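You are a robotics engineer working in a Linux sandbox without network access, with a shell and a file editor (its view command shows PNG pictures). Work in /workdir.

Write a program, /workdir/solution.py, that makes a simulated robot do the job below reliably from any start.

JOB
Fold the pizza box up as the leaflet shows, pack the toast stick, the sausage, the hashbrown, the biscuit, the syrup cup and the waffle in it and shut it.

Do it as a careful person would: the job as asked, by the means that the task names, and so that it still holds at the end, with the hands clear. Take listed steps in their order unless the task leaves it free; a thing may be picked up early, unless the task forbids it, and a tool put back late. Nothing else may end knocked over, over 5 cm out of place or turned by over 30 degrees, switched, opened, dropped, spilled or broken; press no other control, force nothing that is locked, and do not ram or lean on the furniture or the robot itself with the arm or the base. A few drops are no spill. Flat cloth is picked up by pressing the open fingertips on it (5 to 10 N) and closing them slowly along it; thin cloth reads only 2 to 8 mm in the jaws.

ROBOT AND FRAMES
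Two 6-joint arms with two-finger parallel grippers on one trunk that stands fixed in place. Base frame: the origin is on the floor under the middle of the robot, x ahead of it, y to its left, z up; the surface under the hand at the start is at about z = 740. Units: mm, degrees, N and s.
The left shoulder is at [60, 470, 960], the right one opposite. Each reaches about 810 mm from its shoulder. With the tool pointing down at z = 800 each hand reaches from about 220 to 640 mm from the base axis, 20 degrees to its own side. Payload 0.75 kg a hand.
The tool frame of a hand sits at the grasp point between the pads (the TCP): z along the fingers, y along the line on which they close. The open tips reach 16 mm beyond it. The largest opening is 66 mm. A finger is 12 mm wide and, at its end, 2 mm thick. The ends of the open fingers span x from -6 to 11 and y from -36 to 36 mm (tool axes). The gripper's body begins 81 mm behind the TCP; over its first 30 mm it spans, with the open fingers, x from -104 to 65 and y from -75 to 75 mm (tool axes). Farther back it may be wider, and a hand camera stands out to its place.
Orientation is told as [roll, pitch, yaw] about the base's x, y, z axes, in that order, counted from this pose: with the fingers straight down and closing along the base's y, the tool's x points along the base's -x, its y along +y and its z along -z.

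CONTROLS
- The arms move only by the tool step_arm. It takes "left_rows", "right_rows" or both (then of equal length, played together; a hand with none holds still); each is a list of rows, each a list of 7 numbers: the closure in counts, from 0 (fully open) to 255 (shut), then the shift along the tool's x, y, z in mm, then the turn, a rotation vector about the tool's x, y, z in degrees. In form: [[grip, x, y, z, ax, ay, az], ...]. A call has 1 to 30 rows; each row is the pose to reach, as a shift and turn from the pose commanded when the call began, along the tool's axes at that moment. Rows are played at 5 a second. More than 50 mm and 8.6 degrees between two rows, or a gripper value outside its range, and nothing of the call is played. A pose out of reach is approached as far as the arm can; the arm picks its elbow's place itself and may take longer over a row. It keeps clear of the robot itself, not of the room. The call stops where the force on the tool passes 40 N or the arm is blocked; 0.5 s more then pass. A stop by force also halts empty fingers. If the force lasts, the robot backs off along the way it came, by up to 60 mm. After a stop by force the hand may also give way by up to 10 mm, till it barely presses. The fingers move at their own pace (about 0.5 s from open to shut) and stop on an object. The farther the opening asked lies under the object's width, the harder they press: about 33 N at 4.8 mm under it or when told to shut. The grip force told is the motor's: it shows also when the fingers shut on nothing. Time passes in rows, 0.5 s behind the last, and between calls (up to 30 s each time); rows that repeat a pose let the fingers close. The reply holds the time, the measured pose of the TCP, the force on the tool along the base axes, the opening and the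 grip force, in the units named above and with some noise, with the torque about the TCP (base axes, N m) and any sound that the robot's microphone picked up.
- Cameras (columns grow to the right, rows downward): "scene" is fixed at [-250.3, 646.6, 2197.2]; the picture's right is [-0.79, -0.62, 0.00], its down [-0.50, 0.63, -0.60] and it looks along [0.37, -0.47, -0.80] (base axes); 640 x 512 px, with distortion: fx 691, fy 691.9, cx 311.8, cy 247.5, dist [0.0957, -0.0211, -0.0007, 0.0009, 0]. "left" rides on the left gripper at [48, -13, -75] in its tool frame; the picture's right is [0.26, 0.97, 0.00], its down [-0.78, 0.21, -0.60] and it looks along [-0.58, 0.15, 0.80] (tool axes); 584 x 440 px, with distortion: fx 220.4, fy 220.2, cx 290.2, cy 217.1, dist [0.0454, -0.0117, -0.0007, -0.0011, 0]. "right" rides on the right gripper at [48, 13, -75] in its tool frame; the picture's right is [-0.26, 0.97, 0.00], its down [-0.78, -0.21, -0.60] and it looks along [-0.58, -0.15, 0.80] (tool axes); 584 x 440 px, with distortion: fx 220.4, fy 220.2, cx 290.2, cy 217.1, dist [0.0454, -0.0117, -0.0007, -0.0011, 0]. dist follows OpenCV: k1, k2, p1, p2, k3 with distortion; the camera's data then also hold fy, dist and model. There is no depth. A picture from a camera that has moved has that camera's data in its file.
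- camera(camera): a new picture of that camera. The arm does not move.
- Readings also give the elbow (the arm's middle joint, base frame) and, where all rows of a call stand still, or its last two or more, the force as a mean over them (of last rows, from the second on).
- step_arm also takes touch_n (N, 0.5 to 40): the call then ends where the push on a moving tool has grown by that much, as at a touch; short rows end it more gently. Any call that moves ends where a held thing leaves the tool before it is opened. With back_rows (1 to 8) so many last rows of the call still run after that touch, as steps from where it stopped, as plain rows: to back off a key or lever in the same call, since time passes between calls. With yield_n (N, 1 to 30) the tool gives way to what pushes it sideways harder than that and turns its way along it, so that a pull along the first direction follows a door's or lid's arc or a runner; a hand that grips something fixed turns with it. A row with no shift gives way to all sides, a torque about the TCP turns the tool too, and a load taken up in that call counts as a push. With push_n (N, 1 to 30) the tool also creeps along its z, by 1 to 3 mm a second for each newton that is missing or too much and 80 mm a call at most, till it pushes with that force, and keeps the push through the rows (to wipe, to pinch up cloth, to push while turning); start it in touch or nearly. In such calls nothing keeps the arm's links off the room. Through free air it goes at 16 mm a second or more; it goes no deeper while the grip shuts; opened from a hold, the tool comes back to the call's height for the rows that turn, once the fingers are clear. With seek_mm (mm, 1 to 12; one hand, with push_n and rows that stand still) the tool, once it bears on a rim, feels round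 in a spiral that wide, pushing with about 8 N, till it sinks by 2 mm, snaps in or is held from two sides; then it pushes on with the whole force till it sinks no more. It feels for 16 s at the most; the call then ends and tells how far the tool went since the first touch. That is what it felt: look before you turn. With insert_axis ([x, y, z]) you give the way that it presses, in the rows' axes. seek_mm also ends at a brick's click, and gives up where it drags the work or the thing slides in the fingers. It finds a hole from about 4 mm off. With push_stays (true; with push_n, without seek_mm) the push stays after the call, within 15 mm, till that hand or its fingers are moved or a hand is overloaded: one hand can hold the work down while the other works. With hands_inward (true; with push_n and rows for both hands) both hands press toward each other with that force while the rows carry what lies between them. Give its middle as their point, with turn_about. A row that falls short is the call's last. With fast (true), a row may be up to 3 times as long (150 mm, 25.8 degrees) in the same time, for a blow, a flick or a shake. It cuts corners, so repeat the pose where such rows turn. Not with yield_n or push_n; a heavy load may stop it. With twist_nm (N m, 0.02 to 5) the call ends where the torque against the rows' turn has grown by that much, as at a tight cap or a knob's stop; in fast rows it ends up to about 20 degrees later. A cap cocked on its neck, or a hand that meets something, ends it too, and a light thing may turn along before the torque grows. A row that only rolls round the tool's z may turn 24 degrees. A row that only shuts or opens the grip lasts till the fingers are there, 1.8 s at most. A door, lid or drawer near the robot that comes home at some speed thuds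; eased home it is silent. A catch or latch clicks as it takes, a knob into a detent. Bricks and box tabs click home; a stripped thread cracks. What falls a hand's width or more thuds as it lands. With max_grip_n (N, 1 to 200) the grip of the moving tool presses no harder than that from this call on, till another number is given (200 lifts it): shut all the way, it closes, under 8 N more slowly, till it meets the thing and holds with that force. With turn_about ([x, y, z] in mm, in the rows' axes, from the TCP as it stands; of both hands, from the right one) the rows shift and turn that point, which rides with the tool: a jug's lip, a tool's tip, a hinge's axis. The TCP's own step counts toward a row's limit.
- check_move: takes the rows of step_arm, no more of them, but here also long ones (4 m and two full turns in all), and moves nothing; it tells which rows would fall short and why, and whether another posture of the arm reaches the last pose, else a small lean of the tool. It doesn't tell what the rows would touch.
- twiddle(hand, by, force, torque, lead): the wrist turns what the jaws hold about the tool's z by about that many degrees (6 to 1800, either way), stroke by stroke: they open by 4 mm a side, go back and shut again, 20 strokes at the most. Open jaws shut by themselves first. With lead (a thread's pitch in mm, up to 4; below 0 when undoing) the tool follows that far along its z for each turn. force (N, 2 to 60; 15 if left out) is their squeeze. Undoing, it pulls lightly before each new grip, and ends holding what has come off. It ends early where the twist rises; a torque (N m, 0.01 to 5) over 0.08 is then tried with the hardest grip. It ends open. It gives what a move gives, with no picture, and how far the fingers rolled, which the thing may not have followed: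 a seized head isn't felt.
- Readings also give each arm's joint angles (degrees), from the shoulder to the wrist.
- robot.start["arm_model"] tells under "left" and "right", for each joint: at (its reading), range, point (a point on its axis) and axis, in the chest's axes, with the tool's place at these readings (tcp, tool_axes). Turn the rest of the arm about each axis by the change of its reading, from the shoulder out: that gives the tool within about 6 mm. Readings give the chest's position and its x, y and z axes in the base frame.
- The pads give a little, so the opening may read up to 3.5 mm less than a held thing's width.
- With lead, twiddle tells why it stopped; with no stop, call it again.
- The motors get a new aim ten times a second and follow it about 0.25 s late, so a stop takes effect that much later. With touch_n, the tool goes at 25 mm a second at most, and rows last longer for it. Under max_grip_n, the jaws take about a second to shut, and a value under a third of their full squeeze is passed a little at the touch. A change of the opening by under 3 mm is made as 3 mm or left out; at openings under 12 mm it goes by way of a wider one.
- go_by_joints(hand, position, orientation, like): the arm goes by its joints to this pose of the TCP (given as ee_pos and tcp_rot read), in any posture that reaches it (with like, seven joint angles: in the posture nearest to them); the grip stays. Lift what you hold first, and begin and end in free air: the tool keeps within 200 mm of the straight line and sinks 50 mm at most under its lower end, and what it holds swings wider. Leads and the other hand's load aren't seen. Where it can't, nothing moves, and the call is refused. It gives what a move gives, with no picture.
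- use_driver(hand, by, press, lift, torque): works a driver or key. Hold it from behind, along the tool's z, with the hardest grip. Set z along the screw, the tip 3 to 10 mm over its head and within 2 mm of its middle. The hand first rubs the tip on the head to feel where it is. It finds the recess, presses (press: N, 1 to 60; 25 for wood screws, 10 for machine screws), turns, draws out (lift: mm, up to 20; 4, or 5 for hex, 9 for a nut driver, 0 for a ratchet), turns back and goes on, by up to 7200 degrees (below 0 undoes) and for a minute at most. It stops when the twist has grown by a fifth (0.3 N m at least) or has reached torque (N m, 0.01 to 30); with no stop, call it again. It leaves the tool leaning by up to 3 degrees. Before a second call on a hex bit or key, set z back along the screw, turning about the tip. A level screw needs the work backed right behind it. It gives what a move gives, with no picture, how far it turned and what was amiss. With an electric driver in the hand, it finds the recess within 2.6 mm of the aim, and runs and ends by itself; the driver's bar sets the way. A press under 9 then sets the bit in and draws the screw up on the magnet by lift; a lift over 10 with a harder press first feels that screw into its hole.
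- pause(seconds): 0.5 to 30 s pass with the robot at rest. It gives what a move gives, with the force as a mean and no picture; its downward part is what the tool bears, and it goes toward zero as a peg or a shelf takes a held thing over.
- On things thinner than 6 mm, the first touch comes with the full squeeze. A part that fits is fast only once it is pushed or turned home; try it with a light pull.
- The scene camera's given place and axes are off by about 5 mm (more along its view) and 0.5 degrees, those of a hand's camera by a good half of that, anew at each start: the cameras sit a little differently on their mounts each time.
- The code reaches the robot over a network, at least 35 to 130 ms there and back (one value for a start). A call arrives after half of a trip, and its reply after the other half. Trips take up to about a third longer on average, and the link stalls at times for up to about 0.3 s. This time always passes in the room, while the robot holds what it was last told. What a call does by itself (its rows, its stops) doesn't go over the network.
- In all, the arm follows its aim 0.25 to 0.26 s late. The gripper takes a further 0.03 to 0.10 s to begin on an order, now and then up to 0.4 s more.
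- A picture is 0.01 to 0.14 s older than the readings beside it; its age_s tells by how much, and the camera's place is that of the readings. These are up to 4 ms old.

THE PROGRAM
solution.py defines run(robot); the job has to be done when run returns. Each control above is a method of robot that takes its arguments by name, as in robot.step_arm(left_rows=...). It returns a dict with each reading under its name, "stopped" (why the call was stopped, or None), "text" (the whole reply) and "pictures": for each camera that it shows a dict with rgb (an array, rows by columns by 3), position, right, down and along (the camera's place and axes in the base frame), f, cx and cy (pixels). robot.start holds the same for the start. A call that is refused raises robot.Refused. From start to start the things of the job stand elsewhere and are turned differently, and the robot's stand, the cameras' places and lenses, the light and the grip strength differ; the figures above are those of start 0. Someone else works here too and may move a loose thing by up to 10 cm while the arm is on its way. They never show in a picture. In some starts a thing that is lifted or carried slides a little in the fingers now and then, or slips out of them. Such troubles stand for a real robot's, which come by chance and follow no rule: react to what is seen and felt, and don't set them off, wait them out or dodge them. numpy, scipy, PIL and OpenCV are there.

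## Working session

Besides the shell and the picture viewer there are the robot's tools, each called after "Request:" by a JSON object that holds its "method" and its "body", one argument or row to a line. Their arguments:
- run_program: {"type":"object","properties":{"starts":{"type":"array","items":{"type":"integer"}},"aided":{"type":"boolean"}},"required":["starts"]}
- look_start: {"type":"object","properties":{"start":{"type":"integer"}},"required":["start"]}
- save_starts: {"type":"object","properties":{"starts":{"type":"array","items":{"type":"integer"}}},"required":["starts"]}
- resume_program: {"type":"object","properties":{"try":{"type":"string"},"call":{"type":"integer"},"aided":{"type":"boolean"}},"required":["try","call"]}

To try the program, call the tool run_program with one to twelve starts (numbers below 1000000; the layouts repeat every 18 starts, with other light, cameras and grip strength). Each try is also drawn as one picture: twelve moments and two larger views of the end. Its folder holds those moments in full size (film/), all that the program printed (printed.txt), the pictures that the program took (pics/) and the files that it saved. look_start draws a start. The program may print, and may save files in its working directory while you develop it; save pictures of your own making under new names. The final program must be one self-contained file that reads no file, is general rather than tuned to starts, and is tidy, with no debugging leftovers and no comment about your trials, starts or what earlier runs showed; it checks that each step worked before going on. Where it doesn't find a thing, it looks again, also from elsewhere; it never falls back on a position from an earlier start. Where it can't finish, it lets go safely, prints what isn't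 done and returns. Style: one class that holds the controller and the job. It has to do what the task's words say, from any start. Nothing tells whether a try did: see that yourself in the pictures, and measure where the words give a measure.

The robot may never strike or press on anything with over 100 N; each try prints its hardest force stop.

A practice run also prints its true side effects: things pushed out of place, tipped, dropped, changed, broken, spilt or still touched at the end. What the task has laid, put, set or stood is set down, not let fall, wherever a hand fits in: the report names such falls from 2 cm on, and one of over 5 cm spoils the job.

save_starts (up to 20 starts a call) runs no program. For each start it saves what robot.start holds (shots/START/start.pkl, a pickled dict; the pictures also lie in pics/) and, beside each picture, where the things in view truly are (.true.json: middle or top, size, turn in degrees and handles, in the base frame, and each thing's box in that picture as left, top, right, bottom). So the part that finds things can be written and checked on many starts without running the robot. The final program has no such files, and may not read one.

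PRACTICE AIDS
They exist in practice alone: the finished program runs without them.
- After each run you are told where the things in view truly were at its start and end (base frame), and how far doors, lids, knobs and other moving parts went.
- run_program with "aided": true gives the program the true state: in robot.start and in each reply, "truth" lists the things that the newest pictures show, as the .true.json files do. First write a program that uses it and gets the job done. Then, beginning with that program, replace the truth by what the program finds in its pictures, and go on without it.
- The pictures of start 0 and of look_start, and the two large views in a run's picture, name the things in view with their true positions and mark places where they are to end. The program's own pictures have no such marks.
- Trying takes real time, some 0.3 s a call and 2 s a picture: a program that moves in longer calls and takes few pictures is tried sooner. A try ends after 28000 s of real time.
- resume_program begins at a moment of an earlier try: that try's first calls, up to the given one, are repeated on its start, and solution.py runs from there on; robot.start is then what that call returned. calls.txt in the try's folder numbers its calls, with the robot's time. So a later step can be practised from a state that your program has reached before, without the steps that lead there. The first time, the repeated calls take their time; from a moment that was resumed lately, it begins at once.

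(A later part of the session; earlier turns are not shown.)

```bash
cd /workdir && ls && cat mk.sh lg.sh && cat src/a_head.py src/b_motion.py
```

```text
__pycache__
cam.py
ctl.py
exp
fit0.py
job.py
kin.py
lg.sh
mk.sh
pics
runs
shots
solution.py
src
start0
v
#!/bin/bash
# usage: mk.sh experiment.py [resume mark file]
cd /workdir
R=None; [ -n "$2" ] && R="'/workdir/$2'"
{ cat src/[a-x]_*.py; echo; echo "RESUME = $R"; cat src/z_dev.py; echo; cat exp/$1; } > solution.py
python3 -m py_compile solution.py
[ -n "$2" ] && python3 -c "
import pickle;print('resume at call',pickle.load(open('$2','rb'))['calls'])"
date
#!/bin/bash
cd /workdir; d=$(ls -d runs/* | tail -1); echo $d; date; cut -c1-${1:-250} $d/log.txt
"""Folds a flat pizza box blank, packs six foods into it and shuts it.

Units are mm, degrees and N. A hand's pose is that of its tip: the middle of the line
between the two fingertips. The box frame lies on the table under the middle of the box's
floor, with y toward the front wall, x toward the far side wall and z up.
"""
import re

import cv2
import numpy as np
from scipy.ndimage import map_coordinates
from scipy.spatial.transform import Rotation

X, Y, Z = np.eye(3)
HANDS = ("left", "right")
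TABLE = 740.0

# The arms.
SHOULDER = {"left": np.array([60.0, 470.0, 960.0]), "right": np.array([60.0, -470.0, 960.0])}
MIRROR = {"left": np.array([-1, 1, 1, -1, 1, -1]), "right": np.ones(6)}
UPPER_ARM, FOREARM, HAND_LENGTH = np.array([60.0, 0.0, 300.0]), 300.0, 199.7
JOINT_LOW = np.array([-172, -100, 24, -170, -102, -170])
JOINT_HIGH = np.array([172, 67, 174, 170, 122, 170])
STIFFNESS = np.array([7.0, 7.0, 7.0, 2.0, 2.0, 1.0])  # N m per degree
TIP = np.array([3.0, 0.0, 16.0])
DOWN = np.diag([-1.0, 1.0, -1.0])
OPEN = 66.0
TIP_THICKNESS = 2.3

# The blank: for each panel its parent, a point and the axis of its crease, and its outline.
CARD = 3.0


def mirrored(half):
    return half + [(-x, y) for x, y in half[::-1]]


def blank_panels():
    panels = {
        "floor": (None, (0, 0), X, mirrored([(96.5, 101.5), (96.5, -101.5)])),
        "front": ("floor", (0, 101.5), X, mirrored([(97.8, 154.6), (97.8, 101.5)])),
        "top": ("front", (0, 154.6), X, mirrored([(92.5, 161.4), (96.5, 154.6)])),
        "inner": ("top", (0, 161.4), X, mirrored(
            [(36, 211.5), (37.5, 214.3), (68.5, 214.3), (70, 211.5), (92.5, 211.5), (92.5, 161.4)])),
        "back": ("floor", (0, -101.5), -X, mirrored([(96.5, -101.5), (96.5, -157.2)])),
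        "lid": ("back", (0, -157.2), -X, mirrored([(92, -157.2), (92, -346)])),
        "flap": ("lid", (0, -346), -X, mirrored([(87, -346), (75, -391)])),
    }
    for name, s in (("far", 1), ("near", -1)):
        parts = {
            name: ("floor", (96.5, 0), -s * Y, [(96.5, 98), (149.7, 98), (149.7, -98), (96.5, -98)]),
            name + " front ear": (name, (0, 98), X, [
                (99.7, 98), (99.7, 157), (138, 157), (148, 137.5), (148, 98)]),
            name + " back ear": (name, (0, -98), -X, [
                (148, -98), (148, -140), (138, -160.3), (99.7, -160.3), (99.7, -98)]),
            name + " wing": ("lid", (92, 0), -s * Y, [
                (92, -162), (104, -166), (120, -181.5), (136, -208), (136, -323), (92, -340.5)]),
        }
        for part, (parent, (x, y), axis, outline) in parts.items():
            panels[part] = (parent, (s * x, y), axis, [(s * a, b) for a, b in outline][::s])
    return panels


PANELS = blank_panels()
CREASES = [name for name in PANELS if name != "floor"]
SLOTS = [[(s * 35, 97.6), (s * 35, 92), (s * 71, 92), (s * 71, 97.6)][::s] for s in (1, -1)]

# Where each quantity sits in the estimator's state.
JOINTS = {"left": slice(0, 6), "right": slice(6, 12)}
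MOUNT = {"left": slice(12, 15), "right": slice(15, 18)}
SCENE, BOX, WOBBLE = slice(18, 24), slice(24, 27), slice(27, 33)
FOLD = {name: 33 + i for i, name in enumerate(CREASES)}
STATE_SIZE = 33 + len(CREASES)


class Failed(Exception):
    """A step of the job could not be done."""


def vec(*values):
    return np.array(values, float)


def unit(v):
    return v / (np.linalg.norm(v, axis=-1, keepdims=True) + 1e-12)


def turn(rotvec):
    """The rotation matrix of a rotation vector in degrees."""
    return cv2.Rodrigues(np.radians(np.asarray(rotvec, float)))[0]


def turn_of(matrix):
    return Rotation.from_matrix(matrix).as_rotvec(degrees=True)


def from_rpy(rpy):
    return Rotation.from_euler("xyz", rpy, degrees=True).as_matrix() @ DOWN


def to_rpy(matrix):
    return Rotation.from_matrix(matrix @ DOWN).as_euler("xyz", degrees=True)


def wrap(angle, period=360.0):
    return (angle + period / 2) % period - period / 2


def links(hand, q):
    """The elbow, the wrist, the tip, the tool's axes and the six joint axes."""
    q = q * MIRROR[hand]
    base = turn(Z * q[0])
    fore = base @ turn(Y * (q[1] + q[2]))
    rolled = fore @ turn(Z * q[3])
    tool = rolled @ turn(Y * q[4]) @ turn(Z * q[5])
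    elbow = SHOULDER[hand] + base @ turn(Y * q[1]) @ UPPER_ARM
    wrist = elbow + fore[:, 2] * FOREARM
    axes = np.array([Z, base[:, 1], base[:, 1], fore[:, 2], rolled[:, 1], tool[:, 2]])
    return elbow, wrist, wrist + tool @ (TIP + Z * HAND_LENGTH), tool, axes * MIRROR[hand][:, None]


def forward(hand, q):
    return links(hand, q)[2:4]


def inverse(hand, tip, tool, like=None):
    """Joint angles for a pose, the wrist's nearest to `like`; None beyond the arm's reach."""
    wrist = tip - tool @ (TIP + Z * HAND_LENGTH) - SHOULDER[hand]
    upper = np.linalg.norm(UPPER_ARM)
    cosine = (wrist @ wrist - upper ** 2 - FOREARM ** 2) / (2 * upper * FOREARM)
    if abs(cosine) > 1:
        return None
    bend = np.arccos(cosine)
    lean = (np.arctan2(np.hypot(*wrist[:2]), wrist[2])
            - np.arctan2(FOREARM * np.sin(bend), upper + FOREARM * cosine))
    crook = np.arctan2(UPPER_ARM[0], UPPER_ARM[2])
    arm = np.degrees([np.arctan2(wrist[1], wrist[0]), lean - crook, bend + crook])
    m = (turn(Z * arm[0]) @ turn(Y * (arm[1] + arm[2]))).T @ tool
    roll, pitch, spin = np.degrees([np.arctan2(m[1, 2], m[0, 2]), np.arccos(np.clip(m[2, 2], -1, 1)),
                                    np.arctan2(m[2, 1], -m[2, 0])])
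    ways = [np.r_[arm, roll, pitch, spin] * MIRROR[hand],
            np.r_[arm, wrap(roll + 180), -pitch, wrap(spin + 180)] * MIRROR[hand]]
    if like is None:
        return min(ways, key=lambda q: abs(q[3]))
    return min(ways, key=lambda q: np.abs(q - like)[3:].sum())


def within_limits(q, margin=0.0):
    return q is not None and bool(np.all(q > JOINT_LOW + margin) and np.all(q < JOINT_HIGH - margin))


def pixels(picture, points):
    """Where points, given in the camera's axes, lie in its picture."""
    depth = np.maximum(points[..., 2], 1e-3)
    x, y = points[..., 0] / depth, points[..., 1] / depth
    r = np.minimum(x * x + y * y, 4)
    k1, k2, p1, p2, k3 = picture["dist"]
    gain = 1 + r * (k1 + r * (k2 + r * k3))
    return np.stack([picture["f"] * (x * gain + 2 * p1 * x * y + p2 * (r + 2 * x * x)) + picture["cx"],
                     picture["fy"] * (y * gain + p1 * (r + 2 * y * y) + 2 * p2 * x * y) + picture["cy"]], -1)


def camera_axes(picture):
    return np.array([picture["right"], picture["down"], picture["along"]], float).T


def sample(image, where):
    return map_coordinates(image, [where[..., 1], where[..., 0]], order=1, mode="nearest")


def panel_poses(state):
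    """For each panel, the rotation and shift from the flat blank to the base frame."""
    x, y, yaw = state[BOX]
    poses = {"floor": (turn(Z * yaw), vec(x, y, TABLE))}
    for name in CREASES:
        parent, (px, py), axis, _ = PANELS[name]
        rotation, shift = poses[parent]
        pivot = vec(px, py, CARD / 2)
        folded = rotation @ turn(axis * state[FOLD[name]])
        poses[name] = (folded, shift + rotation @ pivot - folded @ pivot)
    return poses


def cut_edges():
    """Points along the blank's cut edges: panel, place, direction and outward normal."""
    names, places, ways = [], [], []
    outlines = [(name, PANELS[name][3]) for name in PANELS] + [("floor", slot) for slot in SLOTS]
    for name, outline in outlines:
        for a, b in zip(outline, outline[1:] + outline[:1]):
            a, b = vec(*a, 0), vec(*b, 0)
            length = np.linalg.norm(b - a)
            if length < 9:
                continue
            way = (b - a) / length
            for s in np.linspace(3, length - 3, int(length / 5) + 1):
                beyond = a + way * s + np.cross(Z, way) * 1.0
                joined = any(cv2.pointPolygonTest(np.float32(other[3]), tuple(beyond[:2]), False) >= 0
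                             for key, other in PANELS.items() if key != name)
                if not joined:
                    names.append(name)
                    places.append(a + way * s)
                    ways.append(way)
    return np.array(names), np.array(places), np.array(ways), np.cross(Z, ways)


EDGE_PANEL, EDGE_PLACE, EDGE_WAY, EDGE_OUT = cut_edges()


class PizzaBoxJob:
    """The arms' controller, the estimator of arms and box, and the job."""

    def __init__(self, robot):
        self.robot = robot
        self.reading = robot.start
        self.state = np.zeros(STATE_SIZE)
        spread = np.full(STATE_SIZE, 1e-3)
        for hand in HANDS:
            spread[JOINTS[hand]] = [0.7, 0.6, 0.6, 2.2, 2.2, 2.5]
            spread[MOUNT[hand]] = 0.35
        spread[SCENE] = [6, 6, 8, 0.5, 0.5, 0.5]
        self.covariance = np.diag(spread ** 2)
        self.camera_shift = {hand: np.zeros(3) for hand in HANDS}
        self.command = {}
        self.aim = {}
        self.trend = {hand: np.zeros(6) for hand in HANDS}
        self.trim = {hand: np.zeros(6) for hand in HANDS}
        self.width = {hand: OPEN for hand in HANDS}
        self.force = {hand: np.zeros(3) for hand in HANDS}
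        self.squeeze = 200.0
        self.carrying = False

    # ------------------------------------------------------------------ the arms

    def call(self, control, **arguments):
        reply = getattr(self.robot, control)(**arguments)
        if "left_ee_pos" in reply:
            self.reading = reply
        return reply

    def read_pose(self, hand):
        tool = from_rpy(self.reading[hand + "_tcp_rot"])
        return vec(*self.reading[hand + "_ee_pos"]) + tool @ TIP, tool

    def read_joints(self, hand):
        rough = np.delete(vec(*self.reading[hand + "_joint angles"]), 2)
        fine = inverse(hand, *self.read_pose(hand), like=rough)
        return rough if fine is None else fine

    def joints(self, hand):
        """The true joint angles, as far as they are known."""
        return self.read_joints(hand) + self.state[JOINTS[hand]]

    def pose(self, hand):
        return forward(hand, self.joints(hand))

    def order(self, hand, tip, tool):
        """Commands a pose outright; rows count from the commanded pose, which a stop leaves unknown."""
        self.command[hand] = tip, tool
        self.call("go_by_joints", hand=hand, position=list(map(float, tip - tool @ TIP)),
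                  orientation=list(map(float, to_rpy(tool))))

    def anchor(self, hand):
        self.aim[hand], self.force[hand] = self.joints(hand), np.zeros(3)
        self.order(hand, *self.read_pose(hand))

    def motor_pose(self, hand, q, force):
        """The pose to command so that the soft joints come to q and the tip exerts the force."""
        elbow, wrist, tip, _, axes = links(hand, q)
        reach = np.hypot(*(wrist - SHOULDER[hand])[:2])
        sag = vec(0, 0.0024 * reach, 0.37, 0, 0, 0)
        friction = vec(0.15, 0.15 + 0.0014 * reach, 0.48, 0.2, 0.27, 0.17)
        pivots = np.array([SHOULDER[hand]] * 2 + [elbow] + [wrist] * 3)
        torque = np.cross(axes, tip - pivots) @ force / 1000
        lead = friction * self.trend[hand] - sag + torque / STIFFNESS + self.trim[hand]
        return forward(hand, q - self.state[JOINTS[hand]] + lead)

    def play(self, tracks):
        """Plays, for each hand, a list of (joint angles, opening, force), one entry a row."""
        count = max(len(track) for track in tracks.values())
        poses = {}
        for hand, track in tracks.items():
            poses[hand] = []
            for q, width, force in track + track[-1:] * (count - len(track)):
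                step = q - self.aim[hand]
                self.trend[hand] = np.clip(self.trend[hand] + step / 0.1, -1, 1)
                self.aim[hand], self.width[hand], self.force[hand] = q, width, force
                poses[hand].append((*self.motor_pose(hand, q, force), width))
        rows = [{hand: poses[hand][i] for hand in tracks} for i in range(count)]
        while rows:
            batch, last = [], self.command
            while rows and len(batch) < 30:
                now = rows[0]
                parts = 1 + int(max(max(np.linalg.norm(now[h][0] - last[h][0]) / 47,
                                        np.linalg.norm(turn_of(last[h][1].T @ now[h][1])) / 8.4) for h in tracks))
                last = {h: (*self.between(last[h], now[h], 1 / parts), now[h][2]) for h in tracks}
                if any(np.linalg.norm(turn_of(self.command[h][1].T @ last[h][1])) > 150 for h in tracks):
                    break
                batch.append(last)
                rows = rows[parts == 1:]
            rows = batch[self.send(batch):] + rows

    def send(self, batch):
        """Sends one call's rows; tells how many of them were played."""
        arguments = {}
        for hand in batch[0]:
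            tip, tool = self.command[hand]
            arguments[hand + "_rows"] = [
                [float(np.clip(255 * (1 - width / OPEN), 0, 255)),
                 *map(float, (p - r @ TIP - tip + tool @ TIP) @ tool), *map(float, turn_of(tool.T @ r))]
                for p, r, width in (row[hand] for row in batch)]
        reply = self.call("step_arm", max_grip_n=self.squeeze, **arguments)
        stop = reply["stopped"] or ""
        if "left the tool" in stop and not self.carrying:
            played = int(re.search(r"row (\d+)", stop).group(1))
            for hand, (tip, tool, _) in batch[played - 1].items():
                self.order(hand, tip, tool)
            return played
        if stop or "out of reach" in reply["text"]:
            for hand in batch[0]:
                self.anchor(hand)
            raise Failed("the arm stopped short: " + (stop or "out of reach"))
        for hand in batch[0]:
            self.command[hand] = batch[-1][hand][:2]
        return len(batch)

    @staticmethod
    def between(a, b, share):
        return a[0] + (b[0] - a[0]) * share, a[1] @ turn(turn_of(a[1].T @ b[1]) * share)

    def track(self, hand, waypoints, speed):
        """Rows along straight lines through waypoints: (tip, tool[, opening[, force]])."""
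        q, width, force = self.aim[hand], self.width[hand], self.force[hand]
        here = forward(hand, q)
        rows = []
        for tip, tool, *rest in waypoints:
            new_width = rest[0] if rest and rest[0] is not None else width
            new_force = rest[1] if len(rest) > 1 else np.zeros(3)
            count = max(1, int(np.ceil(max(np.linalg.norm(tip - here[0]) / speed,
                                           np.linalg.norm(turn_of(here[1].T @ tool)) / 7.5))))
            for k in range(1, count + 1):
                q = inverse(hand, *self.between(here, (tip, tool), k / count), like=q)
                if not within_limits(q):
                    raise Failed(f"the {hand} hand can't reach {np.round(tip)}")
                rows.append((q, width + (new_width - width) * k / count, force + (new_force - force) * k / count))
            here, width, force = (tip, tool), new_width, new_force
        return rows

    def move(self, hand, *waypoints, speed=35.0):
        self.play({hand: self.track(hand, waypoints, speed)})

    def settle(self, hand, tolerance=1.2, tries=4):
        """In free air, trims the command till the tip rests where it was aimed."""
        for _ in range(tries):
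            if np.linalg.norm(self.pose(hand)[0] - forward(hand, self.aim[hand])[0]) < tolerance:
                break
            error = self.aim[hand] - self.joints(hand)
            away = np.abs(error) > [0.05, 0.07, 0.08, 0.2, 0.15, 0.3]
            onward = away & (np.sign(error) * self.trend[hand] > 0.9)
            self.trim[hand] += np.clip(error, -1, 1) * np.where(onward, 0.9, 0.4 * away)
            self.trend[hand] = np.where(away, np.sign(error), self.trend[hand])
            self.play({hand: [(self.aim[hand], self.width[hand], self.force[hand])]})

    def grip(self, hand, width, rows=3):
        self.play({hand: [(self.aim[hand], width, self.force[hand])] * rows})
```

```bash
cd /workdir && cat src/c_vision.py src/d_fold.py
```

```text
    # ------------------------------------------------------------------ seeing

    def shoot(self, name):
        """A new picture, with the joint angles and the mount of the camera that took it."""
        picture = dict(self.call("camera", camera=name)["pictures"][name], name=name)
        if name in HANDS:
            tip, tool = self.read_pose(name)
            picture["joints"] = self.read_joints(name)
            picture["mount"] = ((picture["position"] - tip) @ tool, tool.T @ camera_axes(picture))
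            picture["opening"] = self.reading[name + "_width"]
        return picture

    def camera_pose(self, picture, state=None):
        """The camera's true place and axes."""
        state = self.state if state is None else state
        name = picture["name"]
        if name == "scene":
            return picture["position"] + state[SCENE][:3], turn(state[SCENE][3:]) @ camera_axes(picture)
        tip, tool = forward(name, picture["joints"] + state[JOINTS[name]])
        tool = turn(state[WOBBLE][3:]) @ tool @ turn(state[MOUNT[name]])
        place, axes = picture["mount"]
        return tip + state[WOBBLE][:3] + tool @ (place + self.camera_shift[name]), tool @ axes

    def project(self, picture, points, state=None):
        place, axes = self.camera_pose(picture, state)
        return pixels(picture, (points - place) @ axes)

    def sight_fingers(self, pictures):
        """Finds how a hand's camera sits, from the edges of the open fingers in its pictures."""
        lines = []
        for s in (-1, 1):
            lines += [((2.5, 33 * s, 0), (-3.5, 33 * s, 0), Z), ((-5.6, 33 * s, -4.7), (-9.6, 33 * s, -57.7), -X),
                      ((6.05, 37.6 * s, -4.7), (10.9, 46.9 * s, -27.7), Y * s)]
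        points = np.concatenate([np.linspace(a, b, 8) for a, b, _ in lines])
        ways = np.repeat([unit(vec(*b) - vec(*a)) for a, b, _ in lines], 8, 0)
        outs = np.repeat([out for _, _, out in lines], 8, 0)
        first = pictures[0]
        red = np.mean([cv2.GaussianBlur(p["rgb"][..., 0].astype(np.float32), (0, 0), 0.7) for p in pictures], 0)
        place, axes = first["mount"]
        shift = vec(0, 0, -1.7)

        def seen(offset, at=points):
            return pixels(first, (at - place - offset) @ axes)

        for span in (18, 10, 5, 3):
            spot = seen(shift)
            normal = unit(seen(shift, points + ways) - spot)[:, ::-1] * [-1, 1]
            normal *= np.sign(((seen(shift, points + outs) - spot) * normal).sum(1))[:, None]
            steps = np.arange(-span - 2, span + 2.01, 0.25)
            line = sample(red, spot[:, None] + steps[:, None] * normal[:, None])
            rise = (line[:, 12:-4] - line[:, 4:-12]) / (line[:, :-16] + 30)
            found = rise.max(1) > 0.25
            target = spot + steps[8:-8][rise.argmax(1), None] * normal
            for _ in range(5):
                miss = ((target - seen(shift)) * normal).sum(1)
                slope = np.stack([((seen(shift + d) - seen(shift)) * normal).sum(1) for d in np.eye(3)], 1)
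                weight = found / (1 + (miss / max(0.5, span / 5)) ** 2)
                shift = shift + np.linalg.solve(slope.T @ (slope * weight[:, None]) + np.eye(3) / 50,
                                                slope.T @ (weight * miss) - shift / 50)
        self.camera_shift[first["name"]] = shift

    def top_view(self, picture, height, corner, size, scale):
        """The picture as seen from straight above at that height; rows run along x, columns along y."""
        x, y = np.meshgrid(*(corner[i] + np.arange(0, size[i], scale) for i in (0, 1)), indexing="ij")
        place, axes = self.camera_pose(picture)
        points = (np.stack([x, y, np.full_like(x, height)], -1) - place) @ axes
        spot = pixels(picture, points).astype(np.float32)
        spot[np.hypot(points[..., 0], points[..., 1]) > 1.8 * points[..., 2]] = -9
        return cv2.remap(picture["rgb"], spot[..., 0], spot[..., 1], cv2.INTER_LINEAR)

    def find_blank(self, picture):
        """Finds the flat blank anywhere on the table; tells how well it matches, from 0 to 1."""
        corner, scale, half = vec(-250, -1150), 5.0, 72
        view = self.top_view(picture, TABLE + CARD, corner, (1400, 2100), scale).astype(np.float32)
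        warmth = np.log((view[..., 0] + 8) / (view[..., 2] + 8))
        card = ((warmth < 0.42) & (view[..., 2] > 85)).astype(np.float32)
        wood = ((warmth > 0.55) & (view[..., 0] > 60)).astype(np.float32)
        middle = vec(0, -90, 0)
        best = (-1,)
        for yaw in range(-180, 180, 3):
            shape = np.zeros((2 * half + 1,) * 2, np.uint8)
            for *_, outline in PANELS.values():
                points = (np.c_[outline, np.zeros(len(outline))] - middle) @ turn(Z * yaw).T / scale + half
                cv2.fillPoly(shape, [np.round(points[:, 1::-1]).astype(np.int32)], 1)
            rim = cv2.dilate(shape, np.ones((7, 7))) - shape
            score = cv2.matchTemplate(card - wood, np.float32(shape / shape.sum() - 0.5 * rim / rim.sum()),
                                      cv2.TM_CCORR) / 1.5
            row, column = np.unravel_index(score.argmax(), score.shape)
            best = max(best, (score.max(), yaw, row, column))
        score, yaw, row, column = best
        self.state[BOX] = [*(corner + (vec(row, column) + half) * scale - (turn(Z * yaw) @ middle)[:2]), yaw]
        self.forget(BOX, [15, 15, 3])
        return score

    def forget(self, where, spread):
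        """Widens the doubt about a part of the state."""
        index = np.atleast_1d(np.arange(STATE_SIZE)[where])
        self.covariance[index, index] += np.square(spread)

    def edge_points(self, state, local):
        poses = panel_poses(state)
        points = np.zeros_like(local)
        for name, (rotation, shift) in poses.items():
            mine = EDGE_PANEL == name
            points[mine] = local[mine] @ rotation.T + shift
        return points

    def hidden(self, eye, points):
        """Which of the box's edge points lie behind another of its panels."""
        covered = np.zeros(len(points), bool)
        for name, (rotation, shift) in panel_poses(self.state).items():
            a, b = (eye - shift) @ rotation - Z * CARD / 2, (points - shift) @ rotation - Z * CARD / 2
            crosses = (a[2] * b[:, 2] < 0) & (np.abs(b[:, 2]) > CARD / 2 + 0.5) & (EDGE_PANEL != name)
            outline = np.float32(PANELS[name][3])
            for i in np.flatnonzero(crosses & ~covered):
                hit = a + (b[i] - a) * a[2] / (a[2] - b[i, 2])
                covered[i] = cv2.pointPolygonTest(outline, (hit[0], hit[1]), True) > -3
        return covered

    def observe(self, picture, panels=tuple(PANELS)):
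        """Corrects the state by the cut edges of these panels; returns the points that fit."""
        self.state[WOBBLE] = 0
        self.covariance[WOBBLE, :] = self.covariance[:, WOBBLE] = 0
        self.forget(WOBBLE, [0.7, 0.7, 0.7, 0.2, 0.2, 0.2])
        rgb = cv2.GaussianBlur(picture["rgb"].astype(np.float32), (0, 0), 0.7)
        blue, warmth = rgb[..., 2], np.log((rgb[..., 0] + 8) / (rgb[..., 2] + 8))
        prior, trust = self.state.copy(), np.linalg.inv(self.covariance)
        posterior = self.covariance
        for limit in (30, 20, 12, 8, 5, 3, 3):
            eye, axes = self.camera_pose(picture)
            floor = self.edge_points(self.state, EDGE_PLACE)
            up = self.edge_points(self.state, EDGE_PLACE + Z) - floor
            local = EDGE_PLACE + np.outer(((eye - floor) * up).sum(1) > 0, Z * CARD)

            def seen(state, at=local):
                return self.project(picture, self.edge_points(state, at), state)

            spot = seen(self.state)
            normal = unit(seen(self.state, local + EDGE_WAY) - spot)[:, ::-1] * [-1, 1]
            normal *= np.sign(((seen(self.state, local + EDGE_OUT) - spot) * normal).sum(1))[:, None]
            slope = np.stack([((seen(self.state + d) - spot) * normal).sum(1) / 0.01
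                              for d in np.eye(STATE_SIZE) * 0.01], 1)
            points = self.edge_points(self.state, local)
            ahead = (points - eye) @ axes
            usable = (np.isin(EDGE_PANEL, panels) & (np.hypot(ahead[:, 0], ahead[:, 1]) < 1.9 * ahead[:, 2])
                      & np.all((spot > 4) & (spot < vec(*blue.shape[::-1]) - 5), 1) & ~self.hidden(eye, points))
            doubt = np.sqrt(np.einsum("ij,jk,ik->i", slope, self.covariance, slope))
            span = np.minimum(limit, 3 + 3 * doubt)[:, None]
            steps = np.arange(-limit - 4, limit + 4.01, 0.5)
            where = spot[:, None] + steps[:, None] * normal[:, None]
            b, w = sample(blue, where), sample(warmth, where)
            steps = steps[8:-8]
            fall = b[:, 6:-10] - b[:, 10:-6]
            card_to_wood = (w[:, 2:-14] < 0.42) & (b[:, 2:-14] > 55) & (np.maximum(w[:, 13:-3], w[:, 16:]) > w[:, 2:-14] + 0.25)
            score = fall * card_to_wood * (np.abs(steps) <= span) * (1 - 0.3 * (steps / span) ** 2)
            k, i = score[:, 1:-1].argmax(1) + 1, np.arange(len(spot))
            before, peak, after = fall[i, k - 1], fall[i, k], fall[i, k + 1]
            usable &= (score[i, k] > 12) & (peak >= before) & (peak >= after)
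            miss = steps[k] + 0.25 * (before - after) / np.minimum(before - 2 * peak + after, -1e-6)
            step = np.zeros(STATE_SIZE)
            for round_ in range(6):
                noise = max(0.5, limit / (3 + 1.5 * round_))
                weight = usable * 0.2 / noise ** 2 / (1 + ((miss - slope @ step) / noise) ** 2) ** 2
                posterior = np.linalg.inv(slope.T @ (slope * weight[:, None]) + trust)
                step = posterior @ (slope.T @ (weight * miss) - trust @ (self.state - prior))
            self.state = self.state + step
        self.covariance = (posterior + posterior.T) / 2
        return usable & (np.abs(miss - slope @ step) < 1.2)

    # ------------------------------------------------------------------ the box's frame

    def at(self, x, y, z):
        """A point of the box's frame in the base frame."""
        return turn(Z * self.state[BOX][2]) @ vec(x, y, z) + vec(*self.state[BOX][:2], TABLE)

    def way(self, x, y, z):
        return turn(Z * self.state[BOX][2]) @ vec(x, y, z)

    def local(self, point):
        return (point - self.at(0, 0, 0)) @ turn(Z * self.state[BOX][2])

    def tool(self, along, closing):
        """Tool axes with the fingers along one direction of the box's frame, closing along another."""
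        z = unit(self.way(*along))
        x = unit(np.cross(self.way(*closing), z))
        return np.array([x, np.cross(z, x), z]).T


    # ------------------------------------------------------------------ folding

    def opening(self, hand="right"):
        return self.reading[hand + "_width"]

    def crease(self, name, along, side):
        """A crease that lies on the table: a point under it, the way out to its panel, the jaws' sense."""
        parent, (x, y), axis, _ = PANELS[name]
        rotation, shift = panel_poses(self.state)[parent]
        origin = rotation @ (vec(x, y, 0) + np.abs(axis) * along) + shift
        return origin * [1, 1, 0] + Z * TABLE, unit(np.cross(Z, rotation @ axis)), side

    @staticmethod
    def astride(crease, inset, height, lean, width):
        """The pose with one fingertip that far inside a crease and that high, the other outside it."""
        origin, out, side = crease
        across = out * np.cos(np.radians(lean)) + Z * np.sin(np.radians(lean))
        along = out * np.sin(np.radians(lean)) - Z * np.cos(np.radians(lean))
        return (origin - out * inset + Z * (height + TIP_THICKNESS * max(across[2], 0)) + across * width / 2,
                np.array([np.cross(across * side, along), across * side, along]).T)

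    def inset(self, crease):
        """How far inside the crease the inner fingertip is."""
        origin, out, side = crease
        tip, tool = self.pose("right")
        return (origin - tip + tool[:, 1] * side * self.opening() / 2) @ out

    def roll(self, crease, inset, span, top):
        """One fingertip pins the card, the other takes the panel's edge and lifts it as the hand rolls."""
        press = -Z * 16
        self.squeeze = 8.0
        self.move("right", (*self.astride(crease, inset, CARD, -2.2, span), 0, press), speed=60)
        self.tell("pinch")
        width = self.opening()
        leans = np.r_[-1.8, -1.2, 0, 2, np.linspace(5, top, 8)]
        self.move("right", *[(*self.astride(crease, inset, CARD, lean, width - 1 - lean / 13), 0, press)
                             for lean in leans], speed=60)
        self.peek("rolled")
        return self.opening() > width - 9

    def unroll(self, crease, inset, top, width):
        press = -Z * 14
        self.move("right", (*self.astride(crease, inset, CARD, top, width), width, press), speed=60)
        self.move("right", *[(*self.astride(crease, inset, CARD, lean, width), width, press)
                             for lean in np.linspace(top, -2.2, 8)], speed=60)
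        self.tell("back")

    def pinned(self, crease, inset, steps, press, tighter=0.0):
        """With the inner fingertip pressed on the card, goes through these leans and openings."""
        self.move("right", *[(*self.astride(crease, inset, CARD, lean, width), width - tighter, -Z * press)
                             for lean, width in steps], speed=4)

    @staticmethod
    def reaching(inset, radius, angle):
        """The lean and opening that put the outer fingertip on a panel at that radius and angle."""
        a = np.radians(angle)
        out = inset + TIP_THICKNESS + radius * np.cos(a) + CARD / 2 * np.sin(a)
        up = radius * np.sin(a) - CARD / 2 * (1 + np.cos(a))
        return np.degrees(np.arctan2(up, out)), np.hypot(out, up) - TIP_THICKNESS

    def pin(self, crease, inset, width):
        self.move("right", (*self.astride(crease, inset, 9, -2.2, width), width), speed=15)
        self.settle("right")
        self.move("right", (*self.astride(crease, inset, CARD, -2.2, width), width, -Z * 16), speed=6)
        self.tell("pin")
        return self.inset(crease)

    def raise_panel(self, crease, length):
        """Raises a flat panel till it stands by itself; returns the crease where it then lies."""
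        self.move("right", (*self.astride(crease, 5, 25, -2.2, length + 9), length + 9), speed=45)
        inset = self.pin(crease, 5, length + 9)
        for span in (length + 4, length * 0.92):
            if not self.roll(crease, inset, span, 45):
                raise Failed("the panel's edge slipped")
            self.unroll(crease, inset, 45, length + 9)
        self.squeeze = 20.0
        self.pinned(crease, inset, [(-2, 9)], 12)
        self.squeeze = 200.0
        self.pinned(crease, inset, [(5, 3), (45, 3)], 10, tighter=3)
        self.peek("leant")
        self.pinned(crease, inset, [(25, 9), (0, 25), (-1, 40)], 12)
        self.peek("raised")
        return crease[0] + crease[1] * (1.5 - self.inset(crease)), *crease[1:]

    def flatten(self, crease, length, angle):
        """Bends a raised panel over to that angle, so that it springs back to about upright."""
        inset, radius = 48.0, 0.64 * length
        self.move("right", (*self.astride(crease, 2, 9, -1, 40), 40), speed=6)
        self.move("right", (*self.astride(crease, inset, 9, -1, OPEN), OPEN), speed=6)
        self.move("right", (*self.astride(crease, inset, CARD, 0, OPEN), OPEN, -Z * 16), speed=6)
        self.tell("pin 2")
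        way = [self.reaching(inset, radius, a) for a in (80, 100, 120, 140, 155, angle)]
        self.pinned(crease, inset, way + way[-1:], 22, tighter=2)
        self.peek("swept")
        self.pinned(crease, inset, way[-2:0:-1] + [(0, OPEN)], 18)
        self.peek("back up")
        self.move("right", (*self.astride(crease, inset, 10, 0, OPEN), OPEN), speed=6)
        self.move("right", (*self.astride(crease, 35, 14, 0, OPEN), OPEN), (*self.astride(crease, 35, 85, 0, OPEN), OPEN), speed=20)

    def stand_up(self, name, along, side, length, angle):
        crease = self.raise_panel(self.crease(name, along, side), length)
        self.flatten(crease, length, angle)
        self.state[FOLD[name]] = 0.56 * (angle - 13.4)
        self.forget(FOLD[name], 4)
        self.forget(BOX, [6, 6, 2])

    def ear_pose(self, name, angle, height, side):
        """The pose that holds an ear, folded by that angle, from above."""
        state = self.state.copy()
        state[FOLD[name]] = angle
        rotation, shift = panel_poses(state)[name]
        _, (_, y), _, outline = PANELS[name]
        s = np.sign(outline[0][0])
        tip = rotation @ vec(s * (96.5 + height), y + np.sign(y) * 30, CARD / 2) + shift
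        along, closing = -s * rotation[:, 0], side * rotation[:, 2]
        return tip, np.array([np.cross(closing, along), closing, along]).T

    def fold_ear(self, name, side, over):
        self.move("right", (*self.ear_pose(name, 0, 75, side), 24), speed=45)
        self.move("right", (*self.ear_pose(name, 0, 25, side), 24), speed=15)
        self.squeeze = 200.0
        self.grip("right", 0, rows=1)
        self.peek("ear held")
        press = -Z * 7
        self.move("right", *[(*self.ear_pose(name, a, 25, side), 0, press) for a in np.linspace(0, over, 18)], speed=60)
        self.peek("ear over")
        self.move("right", *[(*self.ear_pose(name, a, 25, side), 0, press * k) for a, k in
                             zip(np.linspace(over, over - 28, 5), (1, 1, 1, 0.5, 0))], speed=60)
        self.grip("right", 18, rows=1)
        self.move("right", (*self.ear_pose(name, over - 28, 80, side), 18), speed=20)
        self.state[FOLD[name]] = over - 28
        self.forget(FOLD[name], 6)
        self.forget(BOX, [4, 4, 2])
```

```bash
cd /workdir && cat src/z_dev.py exp/e1.py exp/e4.py; ls exp runs start0 start0/pics shots/5 shots/5/pics
```

```text
import pickle, traceback, time
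PEEK = True
np.set_printoptions(suppress=True, precision=1, linewidth=220)
NAMES = {"pizza box front wall": "front", "pizza box wall top": "top", "pizza box inner wall": "inner",
         "pizza box back wall": "back", "pizza box lid": "lid", "pizza box lid flap": "flap"}
for a_, b_ in (("left", "far"), ("right", "near")):
    NAMES.update({f"pizza box {a_} side": b_, f"pizza box {a_} front ear": b_ + " front ear",
                  f"pizza box {a_} back ear": b_ + " back ear", f"pizza box {a_} lid wing": b_ + " wing"})
SHORT = {n: "".join(w[0] for w in n.split()).upper() if " " in n else n for n in CREASES}


def overlay(job, picture, path):
    im = picture["rgb"].copy()
    k = 2
    im = cv2.resize(im, None, fx=k, fy=k, interpolation=cv2.INTER_CUBIC)
    eye, axes = job.camera_pose(picture)
    pts = job.edge_points(job.state, EDGE_PLACE + Z * 1.5)
    ah = (pts - eye) @ axes
    ok = (np.hypot(ah[:, 0], ah[:, 1]) < 1.9 * ah[:, 2]) & ~job.hidden(eye, pts)
    for u in job.project(picture, pts)[ok]:
        if np.abs(u).max() < 2000:
            cv2.circle(im, tuple(np.round((u + .5) * k - .5).astype(int)), 1, (255, 0, 0), -1)
    cv2.imwrite(path, im[..., ::-1])


class Dev(PizzaBoxJob):
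    def __init__(self, robot, resume=None):
        super().__init__(robot)
        self.calls, self.truth, self.shots = 0, {}, 0
        if resume:
            self.__dict__.update(pickle.load(open(resume, "rb")))
            self.reading = robot.start if "left_ee_pos" in robot.start else self.reading
        self.robot = robot
        self.take_truth(robot.start)
        self.logfile = open("log.txt", "w", buffering=1)

    def take_truth(self, reply):
        for t in reply.get("truth", []):
            self.truth[t["name"]] = dict(t, call=self.calls)

    def log(self, *a):
        print(f"[{self.calls} {self.reading['time_s']:.0f}s]", *a, file=self.logfile)

    def call(self, control, **arguments):
        reply = super().call(control, **arguments)
        self.calls += 1
        self.take_truth(reply)
        extra = [l for l in reply["text"].split("\n") if not l.startswith(("left", "right", "chest", "time", "taken"))]
        if extra:
            self.log("NOTE", extra)
        return reply

    def shoot(self, name):
        picture = super().shoot(name)
        self.shots += 1
        pickle.dump((picture, self.state.copy(), self.covariance.copy(), self.camera_shift, dict(self.truth), self.calls),
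                    open(f"shot{self.calls:04d}.pkl", "wb"))
        return picture

    def mark(self, name):
        d = {k: v for k, v in self.__dict__.items() if k not in ("robot", "logfile")}
        pickle.dump(d, open(f"mark_{name}.pkl", "wb"))
        self.log("MARK", name, "call", self.calls)

    def angles(self):
        return {NAMES[n]: t["now"] for n, t in self.truth.items() if n in NAMES and t["call"] == self.calls}

    def true_box(self):
        t = self.truth["pizza box"]
        return vec(*t["centre"][:2], wrap(t["yaw"] - 180))

    def tell(self, label, hand="right"):
        p, r = self.pose(hand)
        t = self.truth.get("pizza box")
        self.log(label, "tip", self.local(p), "err", self.local(p) - self.local(forward(hand, self.aim[hand])[0]),
                 "w", self.reading[hand + "_width"], "gf", self.reading[hand + "_gripper_force"],
                 "F", vec(*self.reading[hand + "_contact_force"]) @ turn(Z * self.state[BOX][2]),
                 "box", t and (*map(int, t["centre"]), int(wrap(t["yaw"] - 180)), t["tilt"]),
                 " ".join(f"{SHORT[n]}={a:.0f}" for n, a in self.angles().items() if abs(a) > 0.7))

    def peek(self, label, camera="right"):
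        if PEEK and not self.angles():
            self.snap(camera, label.replace(" ", "_"))
        self.tell(label)

    def sync(self, camera="scene"):
        """dev: take box pose and folds from the truth"""
        if camera: self.shoot(camera)
        a = self.angles()
        for n, v in a.items():
            self.state[FOLD[n]] = v
        s = self.state.copy(); s[BOX] = self.true_box()
        self.state[BOX] = s[BOX] + vec(0, -3, -0.6)
        self.log("sync", self.state[BOX], {SHORT[n]: round(v) for n, v in a.items() if abs(v) > 1})

    def look(self, label, camera="right", **k):
        p = self.shoot(camera)
        n = self.observe(p, **k).sum()
        overlay(self, p, f"ov_{self.calls:04d}_{label}.png")
        self.log("look", label, n, self.state[BOX], self.true_box(), self.state[WOBBLE],
                 {SHORT[n]: (round(self.state[FOLD[n]]), round(a)) for n, a in self.angles().items() if abs(a) + abs(self.state[FOLD[n]]) > 1})

    def snap(self, camera, name=None):
        picture = self.shoot(camera)
        keep = self.state.copy()
        for n, a in self.angles().items():
            self.state[FOLD[n]] = a
        overlay(self, picture, f"ov_{self.calls:04d}_{name or camera}.png")
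        self.state = keep
        return picture


def run(robot):
    job = Dev(robot, RESUME)
    try:
        experiment(job)
    except Exception:
        job.log(traceback.format_exc())
        print(traceback.format_exc()[-600:])
    job.mark("end")
def startup(j):
    for h in HANDS:
        j.anchor(h)
    j.play({"left": j.track("left", [(vec(260, 330, 980), from_rpy([0, 0, -20]))], 45),
            "right": j.track("right", [(vec(260, -640, 980), from_rpy([0, 0, 0]))], 45)})
    p = j.shoot("scene")
    j.log("blank", j.find_blank(p), j.observe(p).sum(), j.state[BOX], j.true_box())
    pics = []
    for (x, y, z), along, yaw in (((-60, -200, 130), (0, 0, -1), 10), ((-20, -80, 130), (0, -.3, -1), 80), ((-70, 60, 130), (.3, 0, -1), 0),
                                  ((0, 0, 130), (0, .3, -1), -70), ((-100, 20, 70), (0, 0, -1), 90)):
        j.move("right", (j.at(x, y, z), j.tool(along, turn(Z * yaw) @ Y)), speed=45)
        j.tell("view")
        pics.append(j.shoot("right"))
    j.sight_fingers(pics)
    for p in pics:
        j.log("obs", j.observe(p).sum(), j.state[JOINTS["right"]], j.state[BOX], j.true_box(), j.state[WOBBLE])
    j.log(j.camera_shift)
    j.mark("cal")


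def experiment(j):
    startup(j)
    h = "right"
    def pose(xa, za, lean, w, y=0):
        """finger A's tip (inner) at xa; lean>0 raises finger B"""
        a = np.radians(lean)
        toward_b = vec(-np.cos(a), 0, np.sin(a))
        along = vec(-np.sin(a), 0, -np.cos(a))
        return j.at(*(vec(xa, y, za) + toward_b * w / 2)), j.tool(along, -X), w
    j.move(h, pose(-88, 14, -3, 66)); j.settle(h); j.tell("above")
    j.observe(j.snap(h)); j.log(j.state[BOX], j.state[WOBBLE])
    j.move(h, pose(-88, 14, -3, 66)); j.settle(h); j.tell("above")
    j.mark("above")
    for f in (0, 3, 6, 9):
        j.move(h, (*pose(-88, 3, -3, 66), -Z * f), speed=6); j.tell(f"press {f}")
    j.snap(h)
    F = -Z * 8
    for lean, w in ((-2, 63), (-2, 60), (1, 57), (5, 54), (10, 51), (15, 48), (15, 42), (10, 30), (0, 15), (0, 5)):
        j.move(h, (*pose(-90, 3, lean, w), F), speed=6); j.tell(f"lean {lean} w {w}")
        if w in (54, 42): j.snap(h)
    j.snap(h)
    j.mark("pinched")
def experiment(j):
    h = "right"
    j.stand_up("near", 0, 1, 53.2, 168)
    j.sync()
    j.mark("near")
    j.move(h, (j.at(-30, -20, 120), j.tool((0, 0, -1), -X)), speed=45)
    j.look("mid")
    j.stand_up("far", -30, -1, 53.2, 168)
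    j.sync()
    j.move(h, (j.at(0, 0, 120), j.tool((0, 0, -1), -X)), speed=45)
    j.look("mid")
    j.mark("sides")
exp:
e1.py
e2.py
e3.py
e4.py
e5.py

runs:
002_start0
003_start1
004_start1
005_start1
005_start16
006_start0
007_start5
008_start5
009_start5
010_start5
011_start5
012_start5
013_start5
014_start5
015_start5
016_start5
017_start5

shots/5:
pics
start.pkl

shots/5/pics:
000_left.json
000_left.png
000_left.true.json
000_right.json
000_right.png
000_right.true.json
000_scene.json
000_scene.png
000_scene.true.json

start0:
pics

start0/pics:
000_left.json
000_left.png
000_right.json
000_right.png
000_scene.json
000_scene.png
```

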